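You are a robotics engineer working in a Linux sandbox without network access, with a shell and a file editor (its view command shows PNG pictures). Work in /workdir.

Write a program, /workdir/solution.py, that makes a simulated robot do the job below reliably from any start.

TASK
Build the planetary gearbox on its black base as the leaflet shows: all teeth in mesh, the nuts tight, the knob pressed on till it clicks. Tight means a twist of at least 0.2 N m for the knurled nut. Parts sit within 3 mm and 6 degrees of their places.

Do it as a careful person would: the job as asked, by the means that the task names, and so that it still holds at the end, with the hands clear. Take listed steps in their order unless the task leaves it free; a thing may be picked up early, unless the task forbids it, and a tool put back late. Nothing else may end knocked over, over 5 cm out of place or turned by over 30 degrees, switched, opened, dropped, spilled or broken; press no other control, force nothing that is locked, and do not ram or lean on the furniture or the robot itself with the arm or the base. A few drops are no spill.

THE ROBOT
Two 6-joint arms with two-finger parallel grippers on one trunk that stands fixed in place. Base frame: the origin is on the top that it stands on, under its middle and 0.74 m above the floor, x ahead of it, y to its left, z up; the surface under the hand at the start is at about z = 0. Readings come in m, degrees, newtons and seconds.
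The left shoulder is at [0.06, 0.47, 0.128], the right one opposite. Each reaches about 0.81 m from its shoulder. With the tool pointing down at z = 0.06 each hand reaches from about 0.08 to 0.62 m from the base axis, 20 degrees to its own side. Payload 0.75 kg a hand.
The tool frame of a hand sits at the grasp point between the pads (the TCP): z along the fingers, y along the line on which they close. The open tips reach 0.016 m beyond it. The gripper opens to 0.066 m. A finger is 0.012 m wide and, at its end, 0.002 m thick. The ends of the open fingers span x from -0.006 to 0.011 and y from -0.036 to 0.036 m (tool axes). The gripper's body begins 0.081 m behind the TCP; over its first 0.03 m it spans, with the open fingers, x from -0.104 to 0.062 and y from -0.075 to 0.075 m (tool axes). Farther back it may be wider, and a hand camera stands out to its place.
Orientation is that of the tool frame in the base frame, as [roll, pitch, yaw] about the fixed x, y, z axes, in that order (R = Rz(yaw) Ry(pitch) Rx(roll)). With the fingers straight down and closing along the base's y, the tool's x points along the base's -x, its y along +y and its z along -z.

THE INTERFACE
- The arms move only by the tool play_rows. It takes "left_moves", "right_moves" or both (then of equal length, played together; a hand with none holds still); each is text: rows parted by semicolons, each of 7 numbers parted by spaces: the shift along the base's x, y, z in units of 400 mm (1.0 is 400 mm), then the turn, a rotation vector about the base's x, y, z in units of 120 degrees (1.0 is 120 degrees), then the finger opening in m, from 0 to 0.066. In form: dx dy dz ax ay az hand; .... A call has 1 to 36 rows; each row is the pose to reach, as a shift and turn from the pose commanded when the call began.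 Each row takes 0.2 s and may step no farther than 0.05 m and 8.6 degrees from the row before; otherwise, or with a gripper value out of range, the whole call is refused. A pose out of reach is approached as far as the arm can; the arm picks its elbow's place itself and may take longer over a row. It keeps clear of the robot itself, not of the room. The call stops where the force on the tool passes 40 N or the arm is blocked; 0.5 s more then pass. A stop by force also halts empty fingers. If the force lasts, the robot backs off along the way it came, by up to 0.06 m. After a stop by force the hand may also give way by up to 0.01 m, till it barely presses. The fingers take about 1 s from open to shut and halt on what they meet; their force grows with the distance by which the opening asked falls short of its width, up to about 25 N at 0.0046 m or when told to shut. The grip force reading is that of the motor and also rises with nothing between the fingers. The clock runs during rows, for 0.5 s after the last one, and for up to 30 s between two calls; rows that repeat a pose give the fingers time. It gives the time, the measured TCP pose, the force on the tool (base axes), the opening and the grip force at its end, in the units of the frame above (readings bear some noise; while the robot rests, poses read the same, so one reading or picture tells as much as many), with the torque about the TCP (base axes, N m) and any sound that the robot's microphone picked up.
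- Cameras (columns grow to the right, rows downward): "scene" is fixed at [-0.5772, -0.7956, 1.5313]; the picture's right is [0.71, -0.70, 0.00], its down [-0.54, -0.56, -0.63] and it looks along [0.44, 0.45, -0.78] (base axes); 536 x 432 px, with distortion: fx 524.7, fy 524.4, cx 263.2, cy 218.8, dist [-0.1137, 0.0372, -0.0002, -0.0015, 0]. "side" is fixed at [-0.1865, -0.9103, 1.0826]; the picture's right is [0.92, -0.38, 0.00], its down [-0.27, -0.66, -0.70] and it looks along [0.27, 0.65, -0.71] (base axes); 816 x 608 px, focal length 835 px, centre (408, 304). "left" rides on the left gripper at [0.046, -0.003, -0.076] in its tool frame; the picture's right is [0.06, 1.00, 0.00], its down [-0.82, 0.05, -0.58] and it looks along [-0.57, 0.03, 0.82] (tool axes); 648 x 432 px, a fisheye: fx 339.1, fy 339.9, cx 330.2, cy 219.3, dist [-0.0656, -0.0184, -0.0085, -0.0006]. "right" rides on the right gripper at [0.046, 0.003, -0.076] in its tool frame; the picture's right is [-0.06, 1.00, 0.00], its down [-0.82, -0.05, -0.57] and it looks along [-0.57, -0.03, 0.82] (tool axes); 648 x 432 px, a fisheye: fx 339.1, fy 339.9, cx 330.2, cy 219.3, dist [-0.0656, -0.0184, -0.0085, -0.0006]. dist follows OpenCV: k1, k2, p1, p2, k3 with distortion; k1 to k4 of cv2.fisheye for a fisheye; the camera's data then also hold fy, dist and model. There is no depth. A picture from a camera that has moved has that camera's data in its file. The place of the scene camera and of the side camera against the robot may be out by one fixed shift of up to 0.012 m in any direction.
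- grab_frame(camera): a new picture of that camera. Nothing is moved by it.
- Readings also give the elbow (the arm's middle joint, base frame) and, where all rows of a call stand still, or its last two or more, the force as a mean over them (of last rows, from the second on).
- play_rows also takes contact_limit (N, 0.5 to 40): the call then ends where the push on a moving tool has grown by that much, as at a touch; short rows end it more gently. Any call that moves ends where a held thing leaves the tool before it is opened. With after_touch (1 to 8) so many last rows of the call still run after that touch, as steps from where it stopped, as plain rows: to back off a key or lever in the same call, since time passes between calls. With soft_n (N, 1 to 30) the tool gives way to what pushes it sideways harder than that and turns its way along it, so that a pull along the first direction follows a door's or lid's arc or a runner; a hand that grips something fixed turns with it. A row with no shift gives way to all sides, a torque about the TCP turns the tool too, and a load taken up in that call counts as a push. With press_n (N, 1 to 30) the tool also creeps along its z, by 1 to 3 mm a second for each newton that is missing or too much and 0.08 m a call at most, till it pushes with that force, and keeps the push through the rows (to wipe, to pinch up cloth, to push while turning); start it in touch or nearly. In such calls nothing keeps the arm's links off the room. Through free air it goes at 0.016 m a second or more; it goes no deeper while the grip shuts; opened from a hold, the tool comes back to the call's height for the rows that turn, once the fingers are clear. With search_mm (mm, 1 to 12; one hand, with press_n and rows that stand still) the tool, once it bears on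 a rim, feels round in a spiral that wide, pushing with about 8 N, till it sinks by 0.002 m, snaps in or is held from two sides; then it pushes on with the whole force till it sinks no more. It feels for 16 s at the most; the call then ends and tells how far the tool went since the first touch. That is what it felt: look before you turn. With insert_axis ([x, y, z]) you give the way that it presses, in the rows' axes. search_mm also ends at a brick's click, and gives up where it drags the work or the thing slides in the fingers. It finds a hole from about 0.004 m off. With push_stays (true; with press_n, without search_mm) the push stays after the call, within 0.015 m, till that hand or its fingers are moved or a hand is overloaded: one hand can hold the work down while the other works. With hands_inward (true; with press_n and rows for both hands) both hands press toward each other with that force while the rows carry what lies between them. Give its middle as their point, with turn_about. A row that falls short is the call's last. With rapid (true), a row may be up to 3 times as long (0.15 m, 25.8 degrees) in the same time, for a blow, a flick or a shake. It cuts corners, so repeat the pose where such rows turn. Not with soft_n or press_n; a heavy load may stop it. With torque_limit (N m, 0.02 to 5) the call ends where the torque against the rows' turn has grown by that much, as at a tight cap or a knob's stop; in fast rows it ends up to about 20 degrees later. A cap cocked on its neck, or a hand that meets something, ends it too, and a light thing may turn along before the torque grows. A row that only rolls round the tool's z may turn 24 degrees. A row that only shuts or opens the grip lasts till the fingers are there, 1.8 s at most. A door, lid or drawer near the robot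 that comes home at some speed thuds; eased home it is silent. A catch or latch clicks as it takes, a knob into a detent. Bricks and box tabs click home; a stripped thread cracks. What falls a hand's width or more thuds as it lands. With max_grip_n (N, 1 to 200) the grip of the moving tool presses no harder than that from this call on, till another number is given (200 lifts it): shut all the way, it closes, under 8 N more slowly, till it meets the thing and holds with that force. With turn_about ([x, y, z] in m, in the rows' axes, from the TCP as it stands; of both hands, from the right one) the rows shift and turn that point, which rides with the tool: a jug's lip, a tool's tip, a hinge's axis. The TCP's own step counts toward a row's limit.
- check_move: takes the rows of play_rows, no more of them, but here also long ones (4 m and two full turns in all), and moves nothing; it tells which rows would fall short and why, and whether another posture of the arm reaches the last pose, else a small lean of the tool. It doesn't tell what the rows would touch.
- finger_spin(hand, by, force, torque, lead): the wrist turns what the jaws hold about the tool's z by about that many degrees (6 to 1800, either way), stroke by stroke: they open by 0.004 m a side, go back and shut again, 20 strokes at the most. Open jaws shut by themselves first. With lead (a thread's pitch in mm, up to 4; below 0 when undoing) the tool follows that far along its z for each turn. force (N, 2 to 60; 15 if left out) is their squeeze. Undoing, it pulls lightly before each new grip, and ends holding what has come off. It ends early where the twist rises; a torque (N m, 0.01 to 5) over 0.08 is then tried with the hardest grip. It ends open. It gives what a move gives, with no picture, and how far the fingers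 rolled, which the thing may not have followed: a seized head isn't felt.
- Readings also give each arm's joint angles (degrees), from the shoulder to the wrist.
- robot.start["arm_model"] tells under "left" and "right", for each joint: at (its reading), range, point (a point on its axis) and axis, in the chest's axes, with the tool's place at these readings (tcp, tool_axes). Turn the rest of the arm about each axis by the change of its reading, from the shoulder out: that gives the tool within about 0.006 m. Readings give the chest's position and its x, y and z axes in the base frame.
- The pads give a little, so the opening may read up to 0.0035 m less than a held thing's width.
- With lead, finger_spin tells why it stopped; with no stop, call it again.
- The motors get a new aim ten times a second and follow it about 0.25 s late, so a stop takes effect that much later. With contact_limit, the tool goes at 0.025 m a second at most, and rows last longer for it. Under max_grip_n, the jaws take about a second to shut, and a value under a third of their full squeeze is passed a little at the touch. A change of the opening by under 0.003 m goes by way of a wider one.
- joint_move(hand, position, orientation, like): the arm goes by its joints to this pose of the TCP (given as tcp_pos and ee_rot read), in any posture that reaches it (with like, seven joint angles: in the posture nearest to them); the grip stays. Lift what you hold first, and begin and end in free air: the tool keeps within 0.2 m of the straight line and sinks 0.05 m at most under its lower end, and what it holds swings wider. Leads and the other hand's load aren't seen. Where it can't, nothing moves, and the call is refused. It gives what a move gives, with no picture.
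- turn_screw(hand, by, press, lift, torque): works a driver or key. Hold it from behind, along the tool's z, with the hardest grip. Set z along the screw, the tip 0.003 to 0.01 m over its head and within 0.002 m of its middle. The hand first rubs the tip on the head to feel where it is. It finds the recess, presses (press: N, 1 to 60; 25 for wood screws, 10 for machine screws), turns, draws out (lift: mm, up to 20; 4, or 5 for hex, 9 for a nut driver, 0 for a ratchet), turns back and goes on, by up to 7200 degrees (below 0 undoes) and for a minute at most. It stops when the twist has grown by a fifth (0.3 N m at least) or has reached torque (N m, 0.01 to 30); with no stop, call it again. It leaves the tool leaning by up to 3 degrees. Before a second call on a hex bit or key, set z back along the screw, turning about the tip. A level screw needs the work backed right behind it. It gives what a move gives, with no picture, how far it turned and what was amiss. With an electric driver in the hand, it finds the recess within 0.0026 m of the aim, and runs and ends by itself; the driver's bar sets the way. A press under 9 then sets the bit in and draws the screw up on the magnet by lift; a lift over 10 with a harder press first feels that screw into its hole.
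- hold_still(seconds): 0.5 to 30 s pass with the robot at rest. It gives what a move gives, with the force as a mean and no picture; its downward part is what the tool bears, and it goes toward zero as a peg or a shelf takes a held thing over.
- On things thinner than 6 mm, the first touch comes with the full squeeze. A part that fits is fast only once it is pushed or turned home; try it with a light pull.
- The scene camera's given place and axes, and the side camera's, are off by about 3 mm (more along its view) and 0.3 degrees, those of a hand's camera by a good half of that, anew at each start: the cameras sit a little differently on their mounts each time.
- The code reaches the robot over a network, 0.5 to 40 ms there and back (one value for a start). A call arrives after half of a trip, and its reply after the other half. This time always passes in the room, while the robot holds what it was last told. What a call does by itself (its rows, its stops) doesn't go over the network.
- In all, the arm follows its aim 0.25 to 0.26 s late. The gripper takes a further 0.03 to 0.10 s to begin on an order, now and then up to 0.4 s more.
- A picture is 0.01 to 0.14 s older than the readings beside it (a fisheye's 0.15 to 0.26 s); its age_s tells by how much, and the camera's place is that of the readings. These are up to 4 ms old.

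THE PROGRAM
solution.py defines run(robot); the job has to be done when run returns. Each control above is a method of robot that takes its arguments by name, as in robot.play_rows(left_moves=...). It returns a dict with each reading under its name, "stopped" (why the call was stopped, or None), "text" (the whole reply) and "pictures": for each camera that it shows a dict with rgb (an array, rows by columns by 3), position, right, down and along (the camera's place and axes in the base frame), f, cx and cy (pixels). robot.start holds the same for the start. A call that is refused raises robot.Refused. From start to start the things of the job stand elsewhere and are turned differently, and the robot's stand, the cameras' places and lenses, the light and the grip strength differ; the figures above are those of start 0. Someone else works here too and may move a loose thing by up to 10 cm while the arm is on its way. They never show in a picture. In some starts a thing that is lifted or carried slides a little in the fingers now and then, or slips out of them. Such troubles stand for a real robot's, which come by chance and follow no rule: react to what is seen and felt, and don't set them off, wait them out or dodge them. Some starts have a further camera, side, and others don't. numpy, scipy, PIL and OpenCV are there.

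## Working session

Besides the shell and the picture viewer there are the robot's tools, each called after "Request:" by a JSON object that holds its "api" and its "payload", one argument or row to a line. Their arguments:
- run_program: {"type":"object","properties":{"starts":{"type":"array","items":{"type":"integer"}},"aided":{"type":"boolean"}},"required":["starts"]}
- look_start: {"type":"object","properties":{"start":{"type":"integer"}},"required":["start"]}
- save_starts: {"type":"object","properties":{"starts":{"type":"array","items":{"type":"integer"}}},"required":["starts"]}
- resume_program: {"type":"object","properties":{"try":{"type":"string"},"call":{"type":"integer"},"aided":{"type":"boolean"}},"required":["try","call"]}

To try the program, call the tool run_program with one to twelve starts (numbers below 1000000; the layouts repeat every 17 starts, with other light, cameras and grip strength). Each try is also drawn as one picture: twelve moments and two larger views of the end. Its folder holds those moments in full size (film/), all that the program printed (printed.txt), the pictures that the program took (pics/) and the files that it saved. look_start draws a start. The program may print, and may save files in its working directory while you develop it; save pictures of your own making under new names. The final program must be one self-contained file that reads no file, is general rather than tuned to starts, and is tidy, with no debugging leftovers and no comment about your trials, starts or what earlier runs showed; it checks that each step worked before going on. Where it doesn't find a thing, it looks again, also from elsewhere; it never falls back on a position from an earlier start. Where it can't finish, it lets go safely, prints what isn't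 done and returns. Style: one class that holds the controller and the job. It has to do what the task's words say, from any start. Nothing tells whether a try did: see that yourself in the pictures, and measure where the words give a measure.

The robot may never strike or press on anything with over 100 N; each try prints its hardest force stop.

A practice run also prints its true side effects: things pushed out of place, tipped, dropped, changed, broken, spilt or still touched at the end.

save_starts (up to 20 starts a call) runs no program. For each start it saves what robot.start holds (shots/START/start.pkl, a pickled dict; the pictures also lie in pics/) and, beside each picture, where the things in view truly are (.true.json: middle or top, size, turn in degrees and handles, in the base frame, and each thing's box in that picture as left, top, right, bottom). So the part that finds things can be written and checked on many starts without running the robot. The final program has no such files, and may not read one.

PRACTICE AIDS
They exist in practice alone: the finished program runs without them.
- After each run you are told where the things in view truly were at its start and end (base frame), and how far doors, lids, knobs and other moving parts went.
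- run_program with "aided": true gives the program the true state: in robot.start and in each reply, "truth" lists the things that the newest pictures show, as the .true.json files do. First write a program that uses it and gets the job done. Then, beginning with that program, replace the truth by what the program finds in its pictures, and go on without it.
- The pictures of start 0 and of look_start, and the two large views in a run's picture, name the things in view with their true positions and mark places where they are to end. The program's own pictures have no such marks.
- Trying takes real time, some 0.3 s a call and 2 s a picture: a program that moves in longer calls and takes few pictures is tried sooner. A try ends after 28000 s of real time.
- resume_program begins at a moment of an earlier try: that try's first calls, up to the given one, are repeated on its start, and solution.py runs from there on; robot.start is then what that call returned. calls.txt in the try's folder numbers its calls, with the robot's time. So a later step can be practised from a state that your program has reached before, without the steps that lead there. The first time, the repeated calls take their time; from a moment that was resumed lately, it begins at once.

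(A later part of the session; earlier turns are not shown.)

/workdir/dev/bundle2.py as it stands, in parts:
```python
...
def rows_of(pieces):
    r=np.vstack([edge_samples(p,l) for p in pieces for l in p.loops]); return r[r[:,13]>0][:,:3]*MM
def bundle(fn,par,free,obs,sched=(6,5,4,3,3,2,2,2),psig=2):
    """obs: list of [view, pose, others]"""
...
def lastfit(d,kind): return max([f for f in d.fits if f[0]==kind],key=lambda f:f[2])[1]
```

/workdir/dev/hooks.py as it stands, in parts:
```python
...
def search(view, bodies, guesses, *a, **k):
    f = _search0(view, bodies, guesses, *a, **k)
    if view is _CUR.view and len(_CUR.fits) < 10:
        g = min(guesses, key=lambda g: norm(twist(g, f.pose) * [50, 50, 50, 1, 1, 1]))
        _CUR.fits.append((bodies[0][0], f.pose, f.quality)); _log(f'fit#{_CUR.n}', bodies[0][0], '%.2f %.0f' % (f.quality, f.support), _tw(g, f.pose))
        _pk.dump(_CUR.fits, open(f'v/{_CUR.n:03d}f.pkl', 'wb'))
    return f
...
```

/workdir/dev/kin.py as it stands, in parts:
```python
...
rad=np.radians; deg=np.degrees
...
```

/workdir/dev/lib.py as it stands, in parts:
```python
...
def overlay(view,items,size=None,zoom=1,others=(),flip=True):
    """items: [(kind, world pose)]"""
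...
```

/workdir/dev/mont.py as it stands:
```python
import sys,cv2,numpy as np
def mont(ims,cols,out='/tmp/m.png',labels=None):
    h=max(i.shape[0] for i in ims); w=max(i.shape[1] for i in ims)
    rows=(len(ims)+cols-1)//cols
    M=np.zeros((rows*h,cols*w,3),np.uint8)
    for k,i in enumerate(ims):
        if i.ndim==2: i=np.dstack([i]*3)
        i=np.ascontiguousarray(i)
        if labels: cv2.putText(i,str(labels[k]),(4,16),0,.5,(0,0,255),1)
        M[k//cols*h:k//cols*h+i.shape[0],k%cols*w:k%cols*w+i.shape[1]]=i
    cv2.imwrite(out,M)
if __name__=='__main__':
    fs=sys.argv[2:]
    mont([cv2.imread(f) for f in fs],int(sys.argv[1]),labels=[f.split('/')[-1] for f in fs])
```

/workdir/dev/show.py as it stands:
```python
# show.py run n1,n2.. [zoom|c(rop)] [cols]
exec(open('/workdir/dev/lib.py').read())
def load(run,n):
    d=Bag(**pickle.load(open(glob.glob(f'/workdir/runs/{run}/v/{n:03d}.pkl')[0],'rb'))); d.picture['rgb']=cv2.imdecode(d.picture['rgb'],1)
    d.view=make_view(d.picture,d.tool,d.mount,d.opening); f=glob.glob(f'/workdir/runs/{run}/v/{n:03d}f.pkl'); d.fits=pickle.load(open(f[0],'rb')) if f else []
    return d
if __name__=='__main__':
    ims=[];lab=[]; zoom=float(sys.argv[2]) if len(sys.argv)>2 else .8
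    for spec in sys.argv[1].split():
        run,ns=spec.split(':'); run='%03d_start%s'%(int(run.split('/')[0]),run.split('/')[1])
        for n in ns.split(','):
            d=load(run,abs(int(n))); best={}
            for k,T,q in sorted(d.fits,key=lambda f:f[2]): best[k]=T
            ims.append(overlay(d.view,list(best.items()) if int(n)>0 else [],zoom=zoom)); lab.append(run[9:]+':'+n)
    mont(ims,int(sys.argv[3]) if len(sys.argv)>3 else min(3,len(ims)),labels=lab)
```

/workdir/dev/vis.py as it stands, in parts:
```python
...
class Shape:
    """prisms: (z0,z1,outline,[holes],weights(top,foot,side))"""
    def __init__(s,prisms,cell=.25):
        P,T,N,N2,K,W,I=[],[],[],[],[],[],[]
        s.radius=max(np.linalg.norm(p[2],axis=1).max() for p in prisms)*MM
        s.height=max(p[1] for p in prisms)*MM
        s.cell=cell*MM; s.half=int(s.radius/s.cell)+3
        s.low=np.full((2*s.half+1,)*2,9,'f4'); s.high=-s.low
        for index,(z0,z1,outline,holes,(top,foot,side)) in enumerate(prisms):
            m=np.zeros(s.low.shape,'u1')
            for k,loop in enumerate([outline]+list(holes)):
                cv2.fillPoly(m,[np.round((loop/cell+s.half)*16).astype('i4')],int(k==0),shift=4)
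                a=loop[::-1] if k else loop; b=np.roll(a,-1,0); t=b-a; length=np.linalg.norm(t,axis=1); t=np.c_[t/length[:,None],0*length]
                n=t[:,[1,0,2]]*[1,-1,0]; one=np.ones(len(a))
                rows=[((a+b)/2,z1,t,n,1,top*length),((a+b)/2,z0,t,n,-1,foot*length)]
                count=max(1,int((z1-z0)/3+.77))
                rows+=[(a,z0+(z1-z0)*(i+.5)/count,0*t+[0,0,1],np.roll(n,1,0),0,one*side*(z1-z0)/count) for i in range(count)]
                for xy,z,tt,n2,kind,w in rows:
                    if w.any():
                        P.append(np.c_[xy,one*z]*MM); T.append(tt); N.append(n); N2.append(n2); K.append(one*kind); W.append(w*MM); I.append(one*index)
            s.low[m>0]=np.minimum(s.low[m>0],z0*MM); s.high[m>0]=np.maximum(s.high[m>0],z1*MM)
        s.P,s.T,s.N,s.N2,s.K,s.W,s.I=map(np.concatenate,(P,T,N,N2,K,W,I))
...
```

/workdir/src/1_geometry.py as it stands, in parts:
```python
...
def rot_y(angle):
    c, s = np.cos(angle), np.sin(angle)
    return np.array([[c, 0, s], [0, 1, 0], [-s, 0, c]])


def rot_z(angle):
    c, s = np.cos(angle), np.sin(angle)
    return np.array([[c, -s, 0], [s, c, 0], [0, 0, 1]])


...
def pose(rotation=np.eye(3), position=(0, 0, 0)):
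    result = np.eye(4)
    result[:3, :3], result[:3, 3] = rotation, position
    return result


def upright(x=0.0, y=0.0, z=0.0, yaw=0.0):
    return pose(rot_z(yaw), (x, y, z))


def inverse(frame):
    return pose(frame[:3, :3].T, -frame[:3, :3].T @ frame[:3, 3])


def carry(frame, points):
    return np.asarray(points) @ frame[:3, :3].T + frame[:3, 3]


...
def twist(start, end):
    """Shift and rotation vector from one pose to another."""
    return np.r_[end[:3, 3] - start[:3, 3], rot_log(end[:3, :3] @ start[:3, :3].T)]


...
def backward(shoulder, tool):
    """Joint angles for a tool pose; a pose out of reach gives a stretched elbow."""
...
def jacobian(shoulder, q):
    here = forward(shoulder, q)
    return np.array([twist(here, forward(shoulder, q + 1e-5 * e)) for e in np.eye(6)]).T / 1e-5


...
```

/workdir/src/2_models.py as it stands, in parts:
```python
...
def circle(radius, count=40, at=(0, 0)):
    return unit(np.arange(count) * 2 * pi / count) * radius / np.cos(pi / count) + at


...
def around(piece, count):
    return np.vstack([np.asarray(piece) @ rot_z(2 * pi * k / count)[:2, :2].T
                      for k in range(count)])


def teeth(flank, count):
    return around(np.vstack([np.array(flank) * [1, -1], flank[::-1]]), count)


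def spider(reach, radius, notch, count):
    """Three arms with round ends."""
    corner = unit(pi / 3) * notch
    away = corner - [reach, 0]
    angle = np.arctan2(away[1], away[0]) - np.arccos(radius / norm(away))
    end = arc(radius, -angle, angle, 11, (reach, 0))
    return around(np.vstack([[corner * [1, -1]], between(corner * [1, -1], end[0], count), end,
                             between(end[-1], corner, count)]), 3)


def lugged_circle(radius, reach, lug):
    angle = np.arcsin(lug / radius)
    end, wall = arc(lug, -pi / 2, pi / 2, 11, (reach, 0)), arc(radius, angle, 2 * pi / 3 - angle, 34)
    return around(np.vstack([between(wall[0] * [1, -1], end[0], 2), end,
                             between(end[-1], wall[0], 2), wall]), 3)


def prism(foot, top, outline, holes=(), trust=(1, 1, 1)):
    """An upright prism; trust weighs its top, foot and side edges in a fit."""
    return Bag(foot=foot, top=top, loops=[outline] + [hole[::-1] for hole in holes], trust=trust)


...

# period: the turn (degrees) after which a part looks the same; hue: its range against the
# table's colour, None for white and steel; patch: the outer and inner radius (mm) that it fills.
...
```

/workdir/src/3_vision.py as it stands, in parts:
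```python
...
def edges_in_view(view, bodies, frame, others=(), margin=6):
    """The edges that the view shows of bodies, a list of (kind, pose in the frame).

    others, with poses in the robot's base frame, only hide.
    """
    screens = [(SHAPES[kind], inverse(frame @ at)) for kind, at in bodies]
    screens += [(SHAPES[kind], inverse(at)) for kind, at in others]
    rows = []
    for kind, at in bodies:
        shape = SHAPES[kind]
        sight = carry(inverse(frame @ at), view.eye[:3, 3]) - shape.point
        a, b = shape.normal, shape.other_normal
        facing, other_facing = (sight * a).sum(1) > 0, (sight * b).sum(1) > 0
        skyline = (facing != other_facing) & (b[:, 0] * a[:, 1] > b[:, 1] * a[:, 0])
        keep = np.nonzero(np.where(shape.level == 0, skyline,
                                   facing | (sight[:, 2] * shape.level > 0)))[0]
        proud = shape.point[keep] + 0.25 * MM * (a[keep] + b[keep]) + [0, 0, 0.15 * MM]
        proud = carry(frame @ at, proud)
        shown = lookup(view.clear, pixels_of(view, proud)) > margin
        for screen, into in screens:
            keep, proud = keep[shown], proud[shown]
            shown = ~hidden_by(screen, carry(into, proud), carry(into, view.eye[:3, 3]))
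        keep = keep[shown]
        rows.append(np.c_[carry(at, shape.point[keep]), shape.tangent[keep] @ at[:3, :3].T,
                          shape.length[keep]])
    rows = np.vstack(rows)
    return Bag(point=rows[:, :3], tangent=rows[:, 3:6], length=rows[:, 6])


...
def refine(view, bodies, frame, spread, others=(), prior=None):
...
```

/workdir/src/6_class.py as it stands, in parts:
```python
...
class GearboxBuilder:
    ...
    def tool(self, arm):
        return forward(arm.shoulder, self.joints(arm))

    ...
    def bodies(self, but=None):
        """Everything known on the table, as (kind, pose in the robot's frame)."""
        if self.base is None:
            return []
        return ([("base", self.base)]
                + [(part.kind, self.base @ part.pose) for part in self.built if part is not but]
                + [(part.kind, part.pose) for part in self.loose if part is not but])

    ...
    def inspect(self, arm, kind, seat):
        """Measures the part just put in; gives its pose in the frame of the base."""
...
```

View /tmp/m.png

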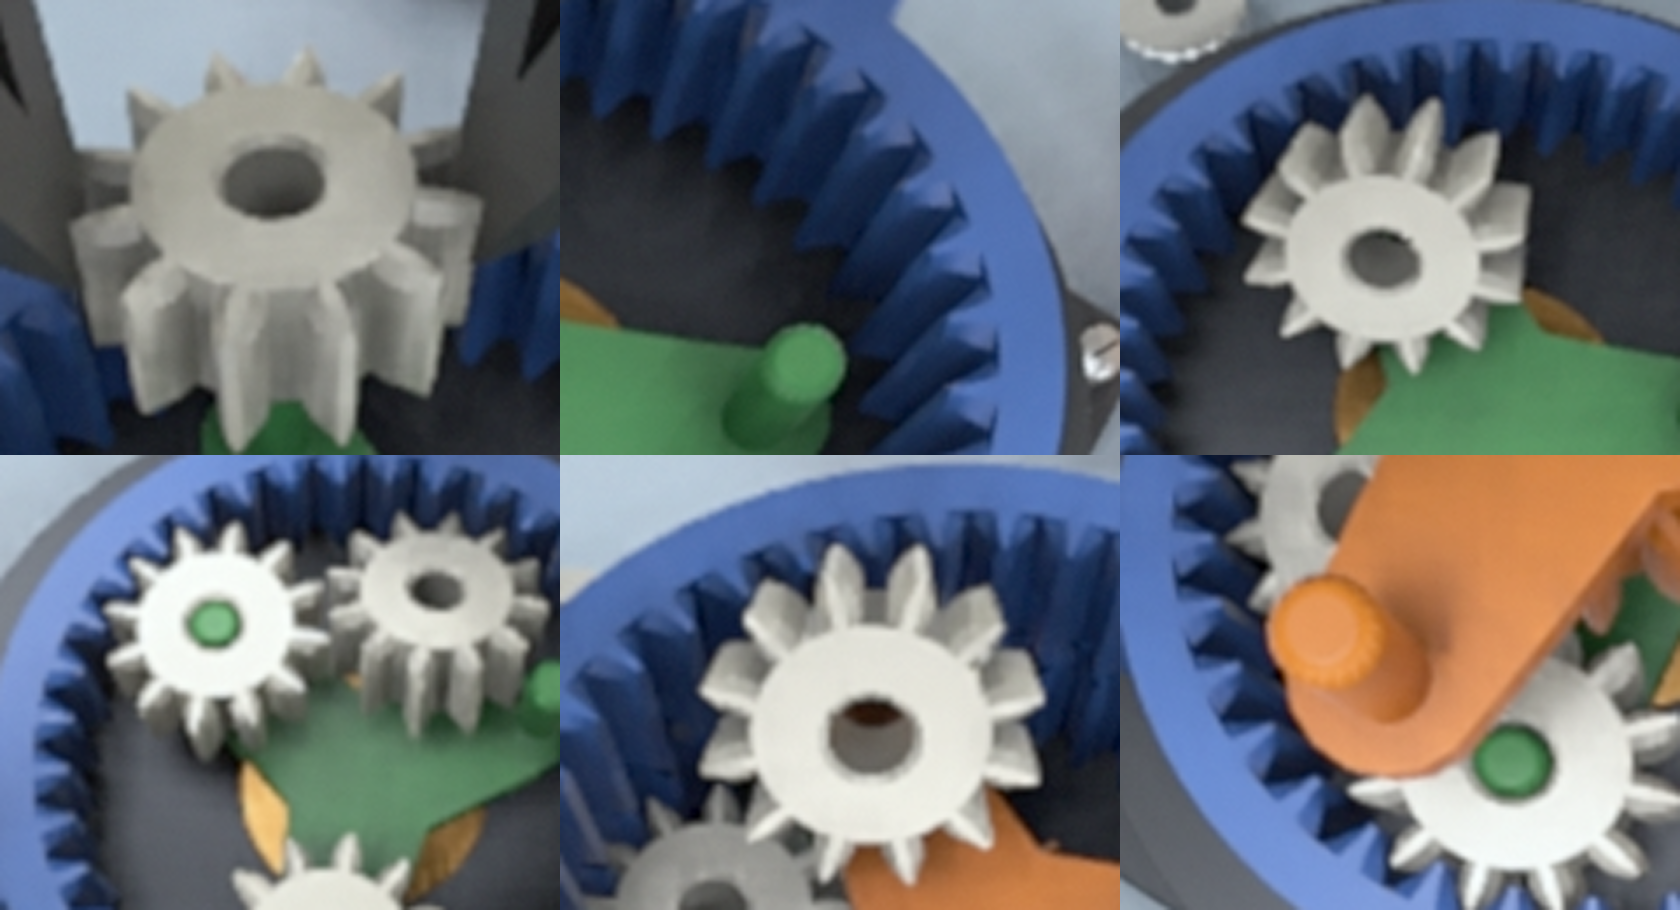

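```bash
cd /workdir && python -c "
import json;d=json.load(open('shots/0/pics/000_scene.true.json'));print({k:v for k,v in d.items() if k!='things'});print(d['things'][1]);print(d['things'][-1])"; cat > /tmp/a.py <<'E'
exec(open('/workdir/dev/lib.py').read())
def rd(r,h): return pose(Rotation.from_euler('xyz',r[h+'_ee_rot'],degrees=True).as_matrix(),r[h+'_tcp_pos'])
h='right'; sh=SHOULDERS[h]
for run in '012_start12','008_start12','008_start29':
    L=pickle.load(open(f'/workdir/runs/{run}/log.pkl','rb')); R=[]
    for n,kw,r,c in L:
        if 'mode' in r:
            q=backward(sh,rd(r,h)); qc=backward(sh,c[h]); Rz=rot_z(q[0])
            R.append(np.r_[deg(qc-q),np.array(r[h+'_force'])@Rz,np.array(r[h+'_wrist_torque'])@Rz])
    R=np.array(R); print(run,'wrench mean',R[:,6:].mean(0),'sd',R[:,6:].std(0)); R-=R.mean(0)
    X=np.linalg.lstsq(R[:,6:],R[:,:6],rcond=None)[0]; print('lead from wrench\n',X.T[[1,2,4]].round(3),'\n resid',(R[:,:6]-R[:,6:]@X).std(0),'of',R[:,:6].std(0))
    X=np.linalg.lstsq(R[:,:6],R[:,6:],rcond=None)[0]; print('wrench from lead\n',X.T[[0,2,4]],'\n resid',(R[:,6:]-R[:,:6]@X).std(0))
print(deg(q),jacobian(sh,np.r_[0,q[1:]])[[0,2,4]])
E
python /tmp/a.py
```

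```text
{'time_s': 0.0}
{'name': 'output carrier', 'centre': [-0.082, 0.175, 0.017], 'size': [0.061, 0.068, 0.034], 'yaw': 107.0, 'tilt': 0, 'foot_top_z': [0.0, 0.035], 'box': [159, 253, 179, 270]}
{'name': 'knurled nut', 'centre': [0.157, -0.159, 0.008], 'size': [0.026, 0.026, 0.016], 'yaw': 2.0, 'tilt': 0, 'foot_top_z': [0.0, 0.016], 'box': [279, 274, 287, 282]}
012_start12 wrench mean [-3.14  0.17 -1.32  0.03  0.08 -0.02] sd [8.18 0.59 2.55 0.07 0.19 0.02]
lead from wrench
 [[-0.13  0.04  0.23  0.17 -0.05 -0.25]
 [ 0.02  0.02  0.03  0.39 -0.73  0.48]
 [ 0.   -0.06  0.02 -0.24 -0.23 -0.42]] 
 resid [0.11 0.21 0.23 0.12 0.17 0.2 ] of [0.13 0.75 0.35 0.15 0.19 0.21]
wrench from lead
 [[-2.23 -5.4  10.07 -2.75 14.49  1.92]
 [-0.87  1.04  5.78 -1.62  6.13  0.8 ]
 [-0.16 -0.01 -0.18 -0.14 -0.25  0.14]] 
 resid [3.85 0.52 1.9  0.05 0.17 0.02]
008_start12 wrench mean [ 1.96  0.06 -0.44 -0.02  0.02 -0.  ] sd [6.12 0.62 2.87 0.07 0.2  0.03]
lead from wrench
 [[-0.11  0.02  0.23 -0.01 -0.46  0.  ]
 [ 0.01 -0.    0.05  0.4  -0.5   0.09]
 [ 0.01 -0.01  0.01 -0.45 -0.4  -0.57]] 
 resid [0.11 0.2  0.21 0.12 0.18 0.16] of [0.12 0.52 0.27 0.14 0.19 0.16]
wrench from lead
 [[-2.91 -5.29 14.22  1.66 15.14  1.01]
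 [-1.17  1.3   7.65  0.82  5.79  0.65]
 [ 0.04 -0.02  0.05  0.09 -0.12 -0.02]] 
 resid [4.04 0.59 2.08 0.07 0.19 0.03]
008_start29 wrench mean [ 1.73 -0.09 -0.61  0.01  0.02 -0.  ] sd [5.82 0.57 2.72 0.07 0.2  0.03]
lead from wrench
 [[-0.1  -0.05  0.22 -0.05 -0.37  1.  ]
 [ 0.    0.05  0.07  0.   -0.4  -0.3 ]
 [ 0.02 -0.04  0.01 -0.08 -0.5   0.4 ]] 
 resid [0.1  0.17 0.17 0.12 0.17 0.16] of [0.11 0.49 0.23 0.13 0.2  0.17]
wrench from lead
 [[-0.42 -5.06 15.66  0.43 14.63  2.85]
 [-0.81  1.54  7.97 -0.7   5.23  1.27]
 [-0.02  0.01  0.07 -0.01 -0.16  0.12]] 
 resid [3.54 0.52 1.8  0.06 0.19 0.02]
[63.09 16.65 80.22  1.1  83.46 -1.63] [[-0.    0.03 -0.24  0.   -0.2   0.  ]
 [ 0.   -0.44 -0.3   0.    0.    0.  ]
 [ 0.    1.    1.    0.    1.    0.02]]
```

```bash
cd /workdir && cp -r src /tmp/src_old && python - <<'E'
s=open('src/2_models.py').read()
a=s.index('def teeth('); b=s.index('def spider(')
s=s[:a]+s[b:]
a=s.index('def prism('); b=s.index('# period: the turn')
new='''def wall(heights, loops, trust=1.0):
    """A side surface through level loops, from foot to top; trust weighs its edges in a fit."""
    return Bag(corners=np.array([np.c_[loop, np.full(len(loop), z)]
                                 for z, loop in zip(heights, loops)]), trust=trust)


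def plate(foot, top, outline, trust=1.0):
    return wall((foot, top), (outline, outline), trust)


def drum(foot, top, radius, bevels=(0, 0), at=(0, 0), trust=1.0):
    profile = sorted({(foot, radius - bevels[0]), (foot + abs(bevels[0]), radius),
                      (top - abs(bevels[1]), radius), (top, radius - bevels[1])})
    return wall([z for z, _ in profile],
                [circle(r, 16 + int(1.4 * radius), at) for _, r in profile], trust)


def bore(foot, top, radius, bevel=0, at=(0, 0), trust=1.0):
    return Bag(corners=drum(foot, top, radius, (-bevel, -bevel), at).corners[:, ::-1], trust=trust)


def teeth(foot, top, flank, roof, count, phase=0, trust=1.0):
    """A piece for each tooth; flank lists radii and half widths, and both ends are roofed."""
    outline = np.vstack([np.array(flank) * [1, -1], flank[::-1]])
    loops = np.array([outline * [1, width] for width in (0.15, 1, 1, 0.15)])
    return [[wall((foot, foot + roof, top - roof, top), loops @ rot_z(yaw)[:2, :2].T, trust)]
            for yaw in rad(phase + np.arange(count) * 360 / count)]


def edge_samples(side):
    """Rows of point, span and the normals of the two faces, along the convex edges of a wall."""
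    here, after = side.corners, np.roll(side.corners, -1, 1)
    faces = np.cross(after[:-1] - here[1:], after[1:] - here[:-1])
    faces /= norm(faces, axis=2)[..., None]
    up = 0 * faces[:1] + [0, 0, 1]
    rows = [*np.dstack([(here + after) / 2, after - here, np.r_[faces, up], np.r_[-up, faces]])]
    for low, high, face in zip(here, here[1:], faces):
        count = max(1, int((high - low)[0, 2] / 3 + 0.77))
        rows += [np.c_[low + (high - low) * (k + 0.5) / count, (high - low) / count,
                       np.roll(face, 1, 0), face] for k in range(count)]
    rows = np.vstack(rows)
    rows[:, 3:6] *= side.trust
    return rows[(np.cross(rows[:, 6:9], rows[:, 9:]) * rows[:, 3:6]).sum(1) > 1e-4]


def solid(*pieces, cell=0.25):
    """Edge samples and height maps of a set of pieces, each an outer wall and those of its holes."""
    corners = np.vstack([piece[0].corners.reshape(-1, 3) for piece in pieces])
    radius = norm(corners[:, :2], axis=1).max()
    half = int(radius / cell) + 3
    low = np.full((2 * half + 1,) * 2, 9, "f4")
    high = -low
    for outer, *holes in pieces:
        for loop in np.vstack(np.linspace(outer.corners[:-1], outer.corners[1:], 3)):
            loops = [loop] + [hole.corners[1] for hole in holes]
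            loops = [np.round((each[:, :2] / cell + half) * 16).astype("i4") for each in loops]
            inside = np.nonzero(cv2.fillPoly(np.zeros(low.shape, "u1"), loops, 1, shift=4) > 0)
            low[inside] = np.minimum(low[inside], loop[0, 2] * MM)
            high[inside] = np.maximum(high[inside], loop[0, 2] * MM)
    rows = np.vstack([edge_samples(side) for piece in pieces for side in piece])
    length = norm(rows[:, 3:6], axis=1)
    return Bag(point=rows[:, :3] * MM, tangent=rows[:, 3:6] / length[:, None], length=length * MM,
               normal=rows[:, 6:9], other_normal=rows[:, 9:], radius=radius * MM,
               height=corners[:, 2].max() * MM, low=low, high=high, half=half, cell=cell * MM)


STUDS, PINS = around([(65, 0)], 3), around([(30, 0)], 3)
TOOTH = [(11.5, 1.9), (14.5, 1.9), (17, 0.6)]
RING_TOOTH = [(43, 0.6), (45.5, 1.8), (48.3, 3.3)]

SHAPES = {
    "base": solid(
        [plate(0, 5.8, around(np.linspace([74.7, -74.7], [74.7, 74.7], 31)[:-1], 4), 0.8)],
        [drum(5.8, 16, 40, trust=0)],
        [drum(16, 30, 74.9), bore(16, 30, 16.47)],
        *[[drum(5.8, 9, 4.8, at=at, trust=0.7)] for at in around([(66, 66)], 4)],
        *[[drum(30, 101, 3.75, (0, 1), at)] for at in STUDS], cell=0.4),
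    "bush": solid(
        [drum(0, 14, 15.8, (0.5, 0)), bore(0, 16, 10, 0.5)],
        [drum(14, 16, 20), bore(14, 16, 10.5, trust=0)]),
    "output carrier": solid(
        [drum(0, 15.5, 9.8, (1, 0))],
        [plate(15.5, 19.5, spider(30, 7.9, 13.1, 8))],
        *[[drum(19.5, 34.5, 3.75, (0, 1), at)] for at in PINS]),
    "middle carrier": solid(
        [drum(0, 19, 11.8, trust=0.5)], *teeth(0, 19, TOOTH, 2.5, 12),
        [plate(19, 23, spider(30, 7.9, 13.1, 8))],
        *[[drum(23, 38, 3.75, (0, 1), at)] for at in PINS]),
    "ring": solid(
        [plate(0, 24, lugged_circle(56.1, 65, 9.45)), bore(0, 24, 48.3),
         *[bore(0, 24, 4.2, 0.5, at) for at in STUDS]],
        *teeth(0, 24, RING_TOOTH, 2.5, 36, trust=0.4)),
    "planet": solid(
        [drum(0, 16, 11.8), bore(0, 16, 4, 0.6)], *teeth(0, 16, TOOTH, 2.5, 12)),
    "sun": solid(
        [drum(0, 16, 11.8)], *teeth(0, 16, TOOTH, 2.5, 12),
        [drum(16, 40, 5.72)], [drum(40, 51, 4.29, (0, 0.5))]),
    "cover": solid(
        [plate(0, 6, spider(65, 11, 12.75, 16)), bore(0, 6, 6.3),
         *[bore(0, 6, 4.43, at=at) for at in STUDS]],
        [drum(6, 18, 15.9), bore(6, 18, 6.3)]),
    "nut": solid(
        [drum(0, 5.4, 7.9)], [drum(5.4, 16, 13, (0, 0.5)), bore(5.4, 16, 3.9)]),
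    "knob": solid(
        [drum(0, 15.8, 11.3)], [drum(15.8, 27, 21.3, (0.5, 0.5))]),
}


'''
s=s[:a]+new+s[b:]
open('src/2_models.py','w').write(s)
s=open('src/3_vision.py').read()
a=s.index('        skyline = '); b=s.index('        proud = carry(frame @ at')
s=s[:a]+'''        sharp = (a * b).sum(1) < 0.1
        keep = np.nonzero((facing != other_facing) | (facing & sharp))[0]
        proud = shape.point[keep] + 0.3 * MM * (a[keep] + b[keep]) * [1, 1, 0] + [0, 0, 0.2 * MM]
'''+s[b:]
open('src/3_vision.py','w').write(s)
s=open('dev/bundle2.py').read()
s=s.replace("r=np.vstack([edge_samples(p,l) for p in pieces for l in p.loops]); return r[r[:,13]>0][:,:3]*MM","return np.vstack([edge_samples(w) for p in pieces for w in p])[:,:3]*MM").replace('cell=.3','cell=.25')
open('dev/bundle2.py','w').write(s)
E
cat > dev/dims.py <<'E'
exec(open('/workdir/dev/bundle2.py').read())
def m_planet(hub=11.8,w0=1.9,w1=1.9,tip=17,w2=.6,roof=2.5,b=4.,bev=.6): return [[drum(0,16,hub),bore(0,16,b,bev)],*teeth(0,16,[(11.5,w0),(14.5,w1),(tip,w2)],roof,12)]
def m_bush(r=15.8,c=.5,b=10.,bev=.5,R=20.,z=14.): return [[drum(0,z,r,(c,0)),bore(0,16,b,bev)],[drum(z,16,R),bore(z,16,10.5,trust=0)]]
def m_output(r=9.8,c=1.,z0=15.5,e=7.9,notch=13.1,pin=3.75,pc=1.,top=34.5,z1=19.5): return [[drum(0,z0,r,(c,0))],[plate(z0,z1,spider(30,e,notch,8))],*[[drum(z1,top,pin,(0,pc),at)] for at in PINS]]
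def m_middle(z0=19.,e=7.9,notch=13.1,pin=3.75,pc=1.,top=38.,z1=23.,phase=0.,zf=0.): return [[drum(zf,z0,11.8,trust=.5)],*teeth(zf,z0,TOOTH,2.5,12,phase),[plate(z0,z1,spider(30,e,notch,8))],*[[drum(z1,top,pin,(0,pc),at)] for at in PINS]]
def m_ring(R=56.1,lug=9.45,rim=48.3,h=4.2,bev=.5,tip=43.,w0=.6,w1=1.8,w2=3.3,roof=2.5,phase=0.): return [[plate(0,24,lugged_circle(R,65,lug)),bore(0,24,rim),*[bore(0,24,h,bev,at) for at in STUDS]],*teeth(0,24,[(tip,w0),(45.5,w1),(48.3,w2)],roof,36,phase,.4)]
def m_base(half=74.7,t=5.8,sr=4.8,sz=9.,R=74.9,z0=16.,hole=16.47,r=3.75,top=101.,c=1.): return [[plate(0,t,around(np.linspace([half,-half],[half,half],31)[:-1],4),.8)],[drum(t,z0,40,trust=0)],[drum(z0,30,R),bore(z0,30,hole)],*[[drum(t,sz,sr,at=at,trust=.7)] for at in around([(66,66)],4)],*[[drum(30,top,r,(0,c),at)] for at in STUDS]]
def m_sun(r1=5.72,z1=40.,c1=.3,r2=4.29,top=51.,c2=.5): return [[drum(0,16,11.8)],*teeth(0,16,TOOTH,2.5,12),[drum(16,z1,r1,(0,c1))],[drum(z1,top,r2,(0,c2))]]
def m_cover(t=6.,e=11.,notch=12.75,b=6.3,h=4.43,hub=15.9,top=18.): return [[plate(0,t,spider(65,e,notch,16)),bore(0,t,b),*[bore(0,t,h,at=at) for at in STUDS]],[drum(t,top,hub),bore(t,top,b)]]
def m_nut(z=5.4,r=7.9,R=13.,b=3.9,top=16.): return [[drum(0,z,r)],[drum(z,top,R),bore(z,top,b)]]
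def m_knob(z=15.8,r=11.3,R=21.3,top=27.,c0=.5,c1=.5): return [[drum(0,z,r)],[drum(z,top,R,(c0,c1))]]
def gather(kind,runs,least=.42,most=16,dz=0):
    obs=[]
    for run in runs:
        for f in sorted(glob.glob(f'/workdir/runs/{run}/v/*f.pkl')):
            fits=pickle.load(open(f,'rb'))
            if fits[0][0]==kind and fits[0][2]>least: obs.append((f.split('/')[3],int(f[-8:-5]),fits[0][1]))
    return [[load(r,n).view,T,[]] for r,n,T in obs[::max(1,round(len(obs)/most))]]
def allof(fn): return list(inspect.signature(fn).parameters)
E
cat > /tmp/b.py <<'E'
t0=__import__('time').time(); exec(open('/workdir/dev/dims.py').read()); print(time.time()-t0,{k:len(s.point) for k,s in SHAPES.items()})
ims=[]
for kind,fn,fix in(('planet',m_planet,['tip']),('bush',m_bush,['R']),('output carrier',m_output,['z1']),('middle carrier',m_middle,['z1']),('ring',m_ring,[])):
    obs=gather(kind,['011_*']); bundle(fn,{},[f for f in allof(fn) if f not in fix],obs)
    ims.append(overlay(obs[1][0],[('tmp',obs[1][1])],size=520))
obs=[]
for run,ns in(('011_start0',(4,5,6,10,11,12)),('011_start12',(4,5,6,10,11,12)),('011_start5',(4,5,6))):
    for n in ns:
        d=load(run,n)
        if not any(f[0]=='base' for f in d.fits): continue
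        T=lastfit(load(run,4) if run[-1]=='5' else d,'base')
        oth=[(p.kind,T@p.pose) for p in d.built]+[(k,lastfit(d,k)) for k in {f[0] for f in d.fits}-{'base'}]
        obs.append([d.view,T@upright(z=-2*MM),oth])
bundle(m_base,{},[],obs,(10,8,6,4,3)); bundle(m_base,{},allof(m_base),obs)
ims.append(overlay(obs[-2][0],[('tmp',obs[-2][1])],size=520)); mont(ims,3)
E
python /tmp/b.py
```

```text
1.2545390129089355 {'base': 3194, 'bush': 594, 'output carrier': 1050, 'middle carrier': 1821, 'ring': 3892, 'planet': 1012, 'sun': 1344, 'cover': 774, 'nut': 422, 'knob': 698}
m_planet hub=11.70(0.01) w0=2.03(0.02) w1=2.02(0.01) w2=0.75(0.02) roof=1.36(0.02) b=4.13(0.02) bev=0.42(0.05) q [0.59 0.5  0.68 0.46 0.73 0.69 0.61 0.63 0.59 0.62 0.55 0.58 0.59 0.64 0.69 0.67]
m_bush r=16.36(0.03) c=1.23(0.07) b=10.23(0.02) bev=0.36(0.05) z=15.90(0.03) q [0.54 0.52 0.56 0.46 0.53 0.51 0.47 0.46 0.41 0.51 0.57 0.54 0.46 0.41 0.46]
m_output r=11.57(0.13) c=6.28(0.43) z0=14.70(0.05) e=7.81(0.01) notch=12.81(0.01) pin=3.80(0.01) pc=1.27(0.78) top=35.39(0.77) q [0.67 0.73 0.72 0.68 0.63 0.6  0.62 0.61 0.69 0.59 0.59]
m_middle z0=18.90(0.06) e=7.89(0.02) notch=12.99(0.02) pin=3.83(0.01) pc=1.42(1.08) top=38.96(1.07) phase=0.64(0.09) zf=0.36(0.14) q [0.62 0.66 0.61 0.61 0.64]
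m_ring R=56.03(0.02) lug=9.41(0.01) rim=48.28(0.02) h=4.45(0.02) bev=0.04(0.06) tip=43.16(0.02) w0=1.05(0.02) w1=1.83(0.04) w2=3.91(0.04) roof=1.31(0.04) phase=0.13(0.02) q [0.65 0.66 0.59 0.56 0.64 0.61 0.62 0.65 0.63 0.66 0.63 0.62]
m_base  q [0.64 0.78 0.75 0.67 0.73 0.7  0.67 0.75 0.76 0.67 0.71 0.7  0.69]
m_base half=74.58(0.06) t=5.65(0.13) sr=4.75(0.03) sz=8.67(0.10) R=74.79(0.04) z0=15.95(0.17) hole=16.46(0.02) r=3.75(0.01) top=99.66(0.12) c=1.44(0.13) q [0.66 0.79 0.76 0.7  0.76 0.72 0.68 0.74 0.77 0.7  0.72 0.73 0.72]
```

View /tmp/m.png

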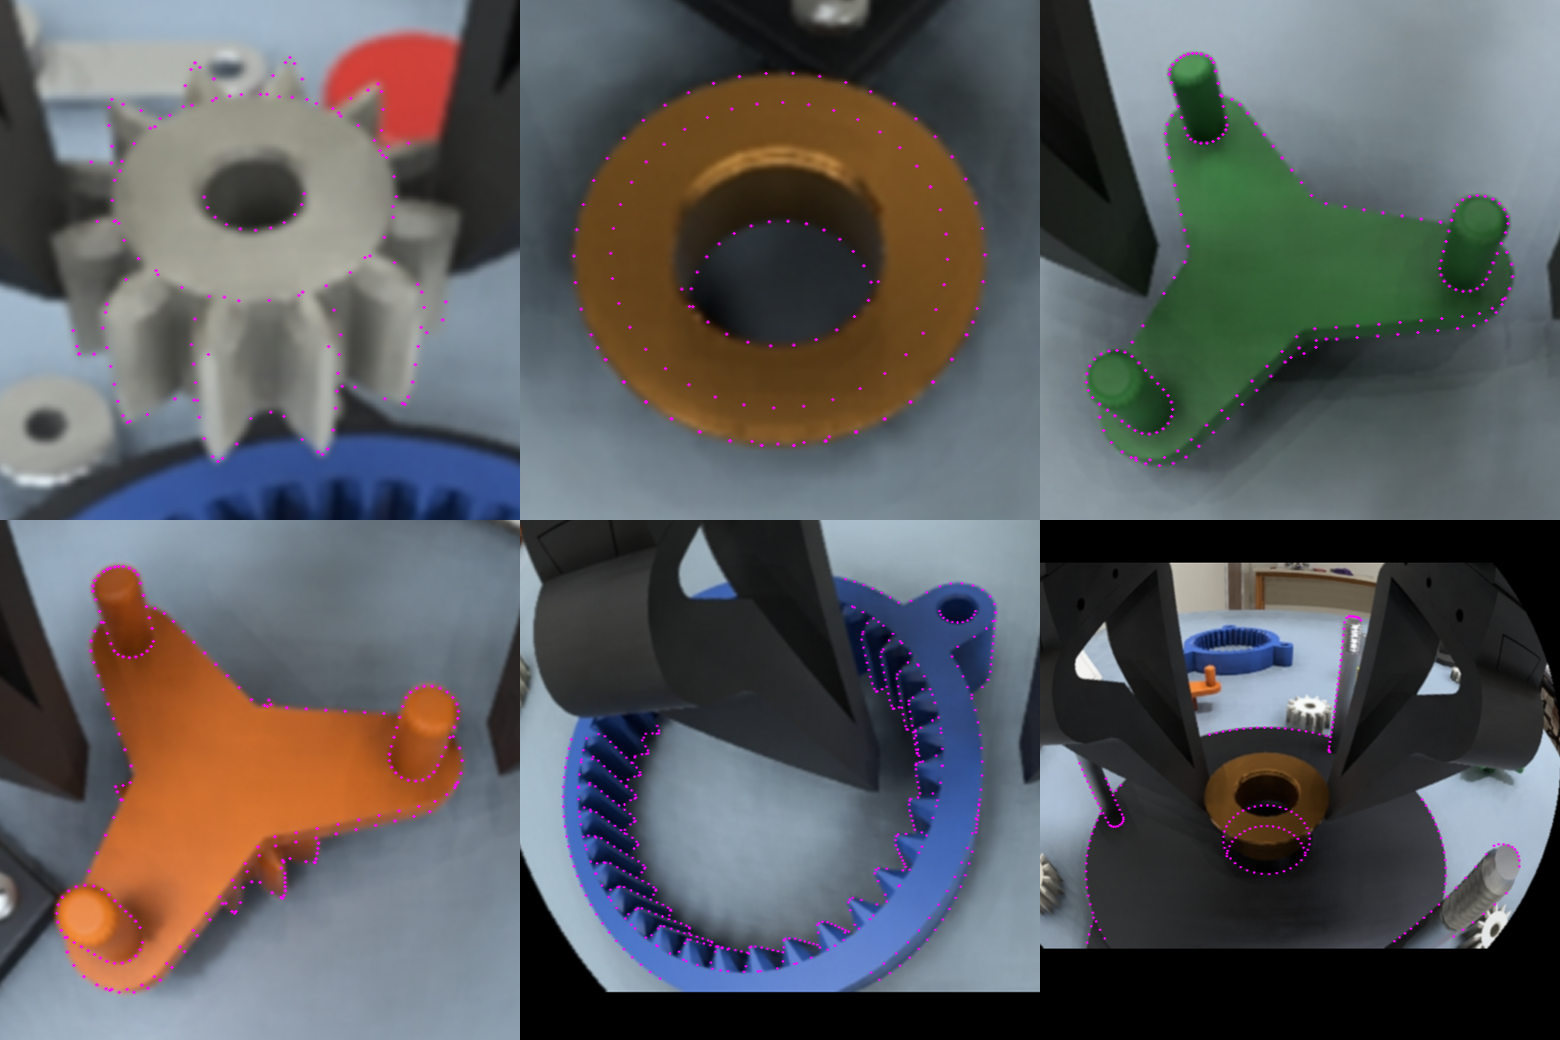

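```bash
cd /workdir && python - <<'E'
s=open('src/2_models.py').read()
for a,b in [("TOOTH = [(11.5, 1.9), (14.5, 1.9), (17, 0.6)]","TOOTH = [(11.5, 2.03), (14.5, 2.02), (17, 0.75)]"),
("[(43, 0.6), (45.5, 1.8), (48.3, 3.3)]","[(43.15, 1.05), (45.5, 1.85), (48.3, 3.8)]"),
("def teeth(foot, top, flank, roof, count, phase=0, trust=1.0):","def teeth(foot, top, flank, count, trust=1.0, roof=1.35):"),
("rad(phase + np.arange(count) * 360 / count)","np.arange(count) * 2 * pi / count"),("TOOTH, 2.5,","TOOTH,"),
("drum(30, 101, 3.75, (0, 1), at)","drum(30, 99.9, 3.75, (0, 1.5), at)"),("drum(5.8, 9, 4.8,","drum(5.8, 8.8, 4.8,"),("74.9), bore","74.85), bore"),
("drum(0, 14, 15.8, (0.5, 0)), bore(0, 16, 10, 0.5)","drum(0, 14, 16.1, (1, 0)), bore(0, 16, 10.25, 0.4)"),("bore(14, 16, 10.5, trust=0)","bore(14, 16, 10.6, trust=0)"),
("drum(0, 15.5, 9.8, (1, 0))","drum(0, 14.6, 9.9, (1, 0))"),("plate(15.5, 19.5, spider(30, 7.9, 13.1, 8))","plate(14.6, 19.5, spider(30, 7.85, 12.9, 8))"),("spider(30, 7.9, 13.1, 8)","spider(30, 7.85, 12.9, 8)"),
("drum(19.5, 34.5, 3.75, (0, 1), at)","drum(19.5, 34.8, 3.8, (0, 0.8), at)"),("drum(23, 38, 3.75, (0, 1), at)","drum(23, 38.3, 3.8, (0, 0.8), at)"),
("lugged_circle(56.1, 65, 9.45)","lugged_circle(56.03, 65, 9.4)"),("bore(0, 24, 4.2, 0.5, at)","bore(0, 24, 4.45, at=at)"),
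("11.8","11.7"),("bore(0, 16, 4, 0.6)","bore(0, 16, 4.13, 0.4)")]:
    assert a in s,a
    s=s.replace(a,b)
open('src/2_models.py','w').write(s)
E
grep -E "fit#[0-9]+ (ring|planet)|=fingers" runs/011_start12/dev.txt | grep -B1 -A1 "=fingers" | cut -c1-90 | tail -32
cat > /tmp/c.py <<'E'
exec(open('/workdir/dev/bundle2.py').read())
ims=[]
for run,n in(('011_start0',15),('011_start5',6)):
    d=load(run,n); v=d.view; C=pose(position=TIP); bodies=[(d.held.kind,inverse(C)@d.held.pose)]; t0=time.time()
    f=search(v,bodies,[v.tool@C@pose(rot_y(rad(a))) for a in range(-42,43,6)],20,(3,1,3,3,8,3),tries=3)
    f=refine(v,bodies,f.pose,(3,1,3,3,8,3))
    t=twist(np.eye(4),inverse(v.tool@C)@f.pose); print(f.quality,t[:3]*1e3,deg(t[3:]),time.time()-t0)
    ims.append(overlay(v,[(d.held.kind,f.pose@bodies[0][1])],size=500))
mont(ims,2)
E
python /tmp/c.py
```

```text
     fit#17 ring 0.59 971 [-1.3  0.1 -0.4]r[-0.3  0.4 -1.2]
--
     fit#22 planet 0.44 507 [-0.2 -0.6  1.2]r[-0.  0.  0.]
     =fingers[1] 23.0 -> 32.1
     fit#23 planet 0.40 392 [-0.3  0.2 -0.6]r[-0.1 -0.1 -0.2]
--
     fit#28 planet 0.59 644 [-0.2  0.2  1.6]r[-0.   0.   0.3]
     =fingers[1] 23.0 -> 32.1
     fit#29 planet 0.49 445 [ 0.8 -0.2 -0.3]r[-0.2 -1.7  0.1]
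--
     fit#34 planet 0.63 719 [-0.2  0.   2.1]r[-0.   0.1 -0.1]
     =fingers[1] 23.0 -> 32.1
     fit#35 planet 0.49 456 [ 1.  -0.2 -1.2]r[ 1.2 -3.   0.1]
--
     fit#38 planet 0.68 491 [ 0.3 -0.3 -0.9]r[0.  0.  0.8]
     =fingers[1] 42.5 -> 52.2
     fit#45 ring 0.62 1210 [0.9 1.1 1.3]r[0.  0.2 0. ]
     fit#46 ring 0.57 1114 [-0.1 -0.2 -0.4]r[0.  0.3 0.1]
     =fingers[1] 3.3 -> 12.2
     fit#47 ring 0.60 977 [ 0.2  1.2 -0.3]r[ 0.1 -0.1 -1.2]
--
     fit#52 planet 0.46 526 [-0.  -0.2  0.9]r[ 0.  -0.1  0.1]
     =fingers[1] 23.0 -> 32.1
     fit#53 planet 0.41 396 [ 0.9  0.4 -0.2]r[ 0.3 -0.3  0. ]
--
     fit#58 planet 0.53 555 [-0.5  0.7 -0.2]r[ 0.  -0.1  0.1]
     =fingers[1] 23.0 -> 32.1
     fit#59 planet 0.48 412 [ 0.4 -0.5  0.2]r[ 0.  -0.3 -0.4]
--
     fit#64 planet 0.52 590 [-0.6  0.2  1. ]r[ 0.1 -0.  -0. ]
     =fingers[1] 23.0 -> 32.2
     fit#65 planet 0.45 444 [ 0.3 -0.1 -0.6]r[-0.  -0.5 -0.1]
0.3437379842240696 [-5.4  -0.41  2.26] [ -0.65 -36.41   0.1 ] 0.18327951431274414
0.6574168625412011 [-0.55 -0.09 -3.78] [ -0.44 -16.74  -0.09] 0.0790245532989502
```

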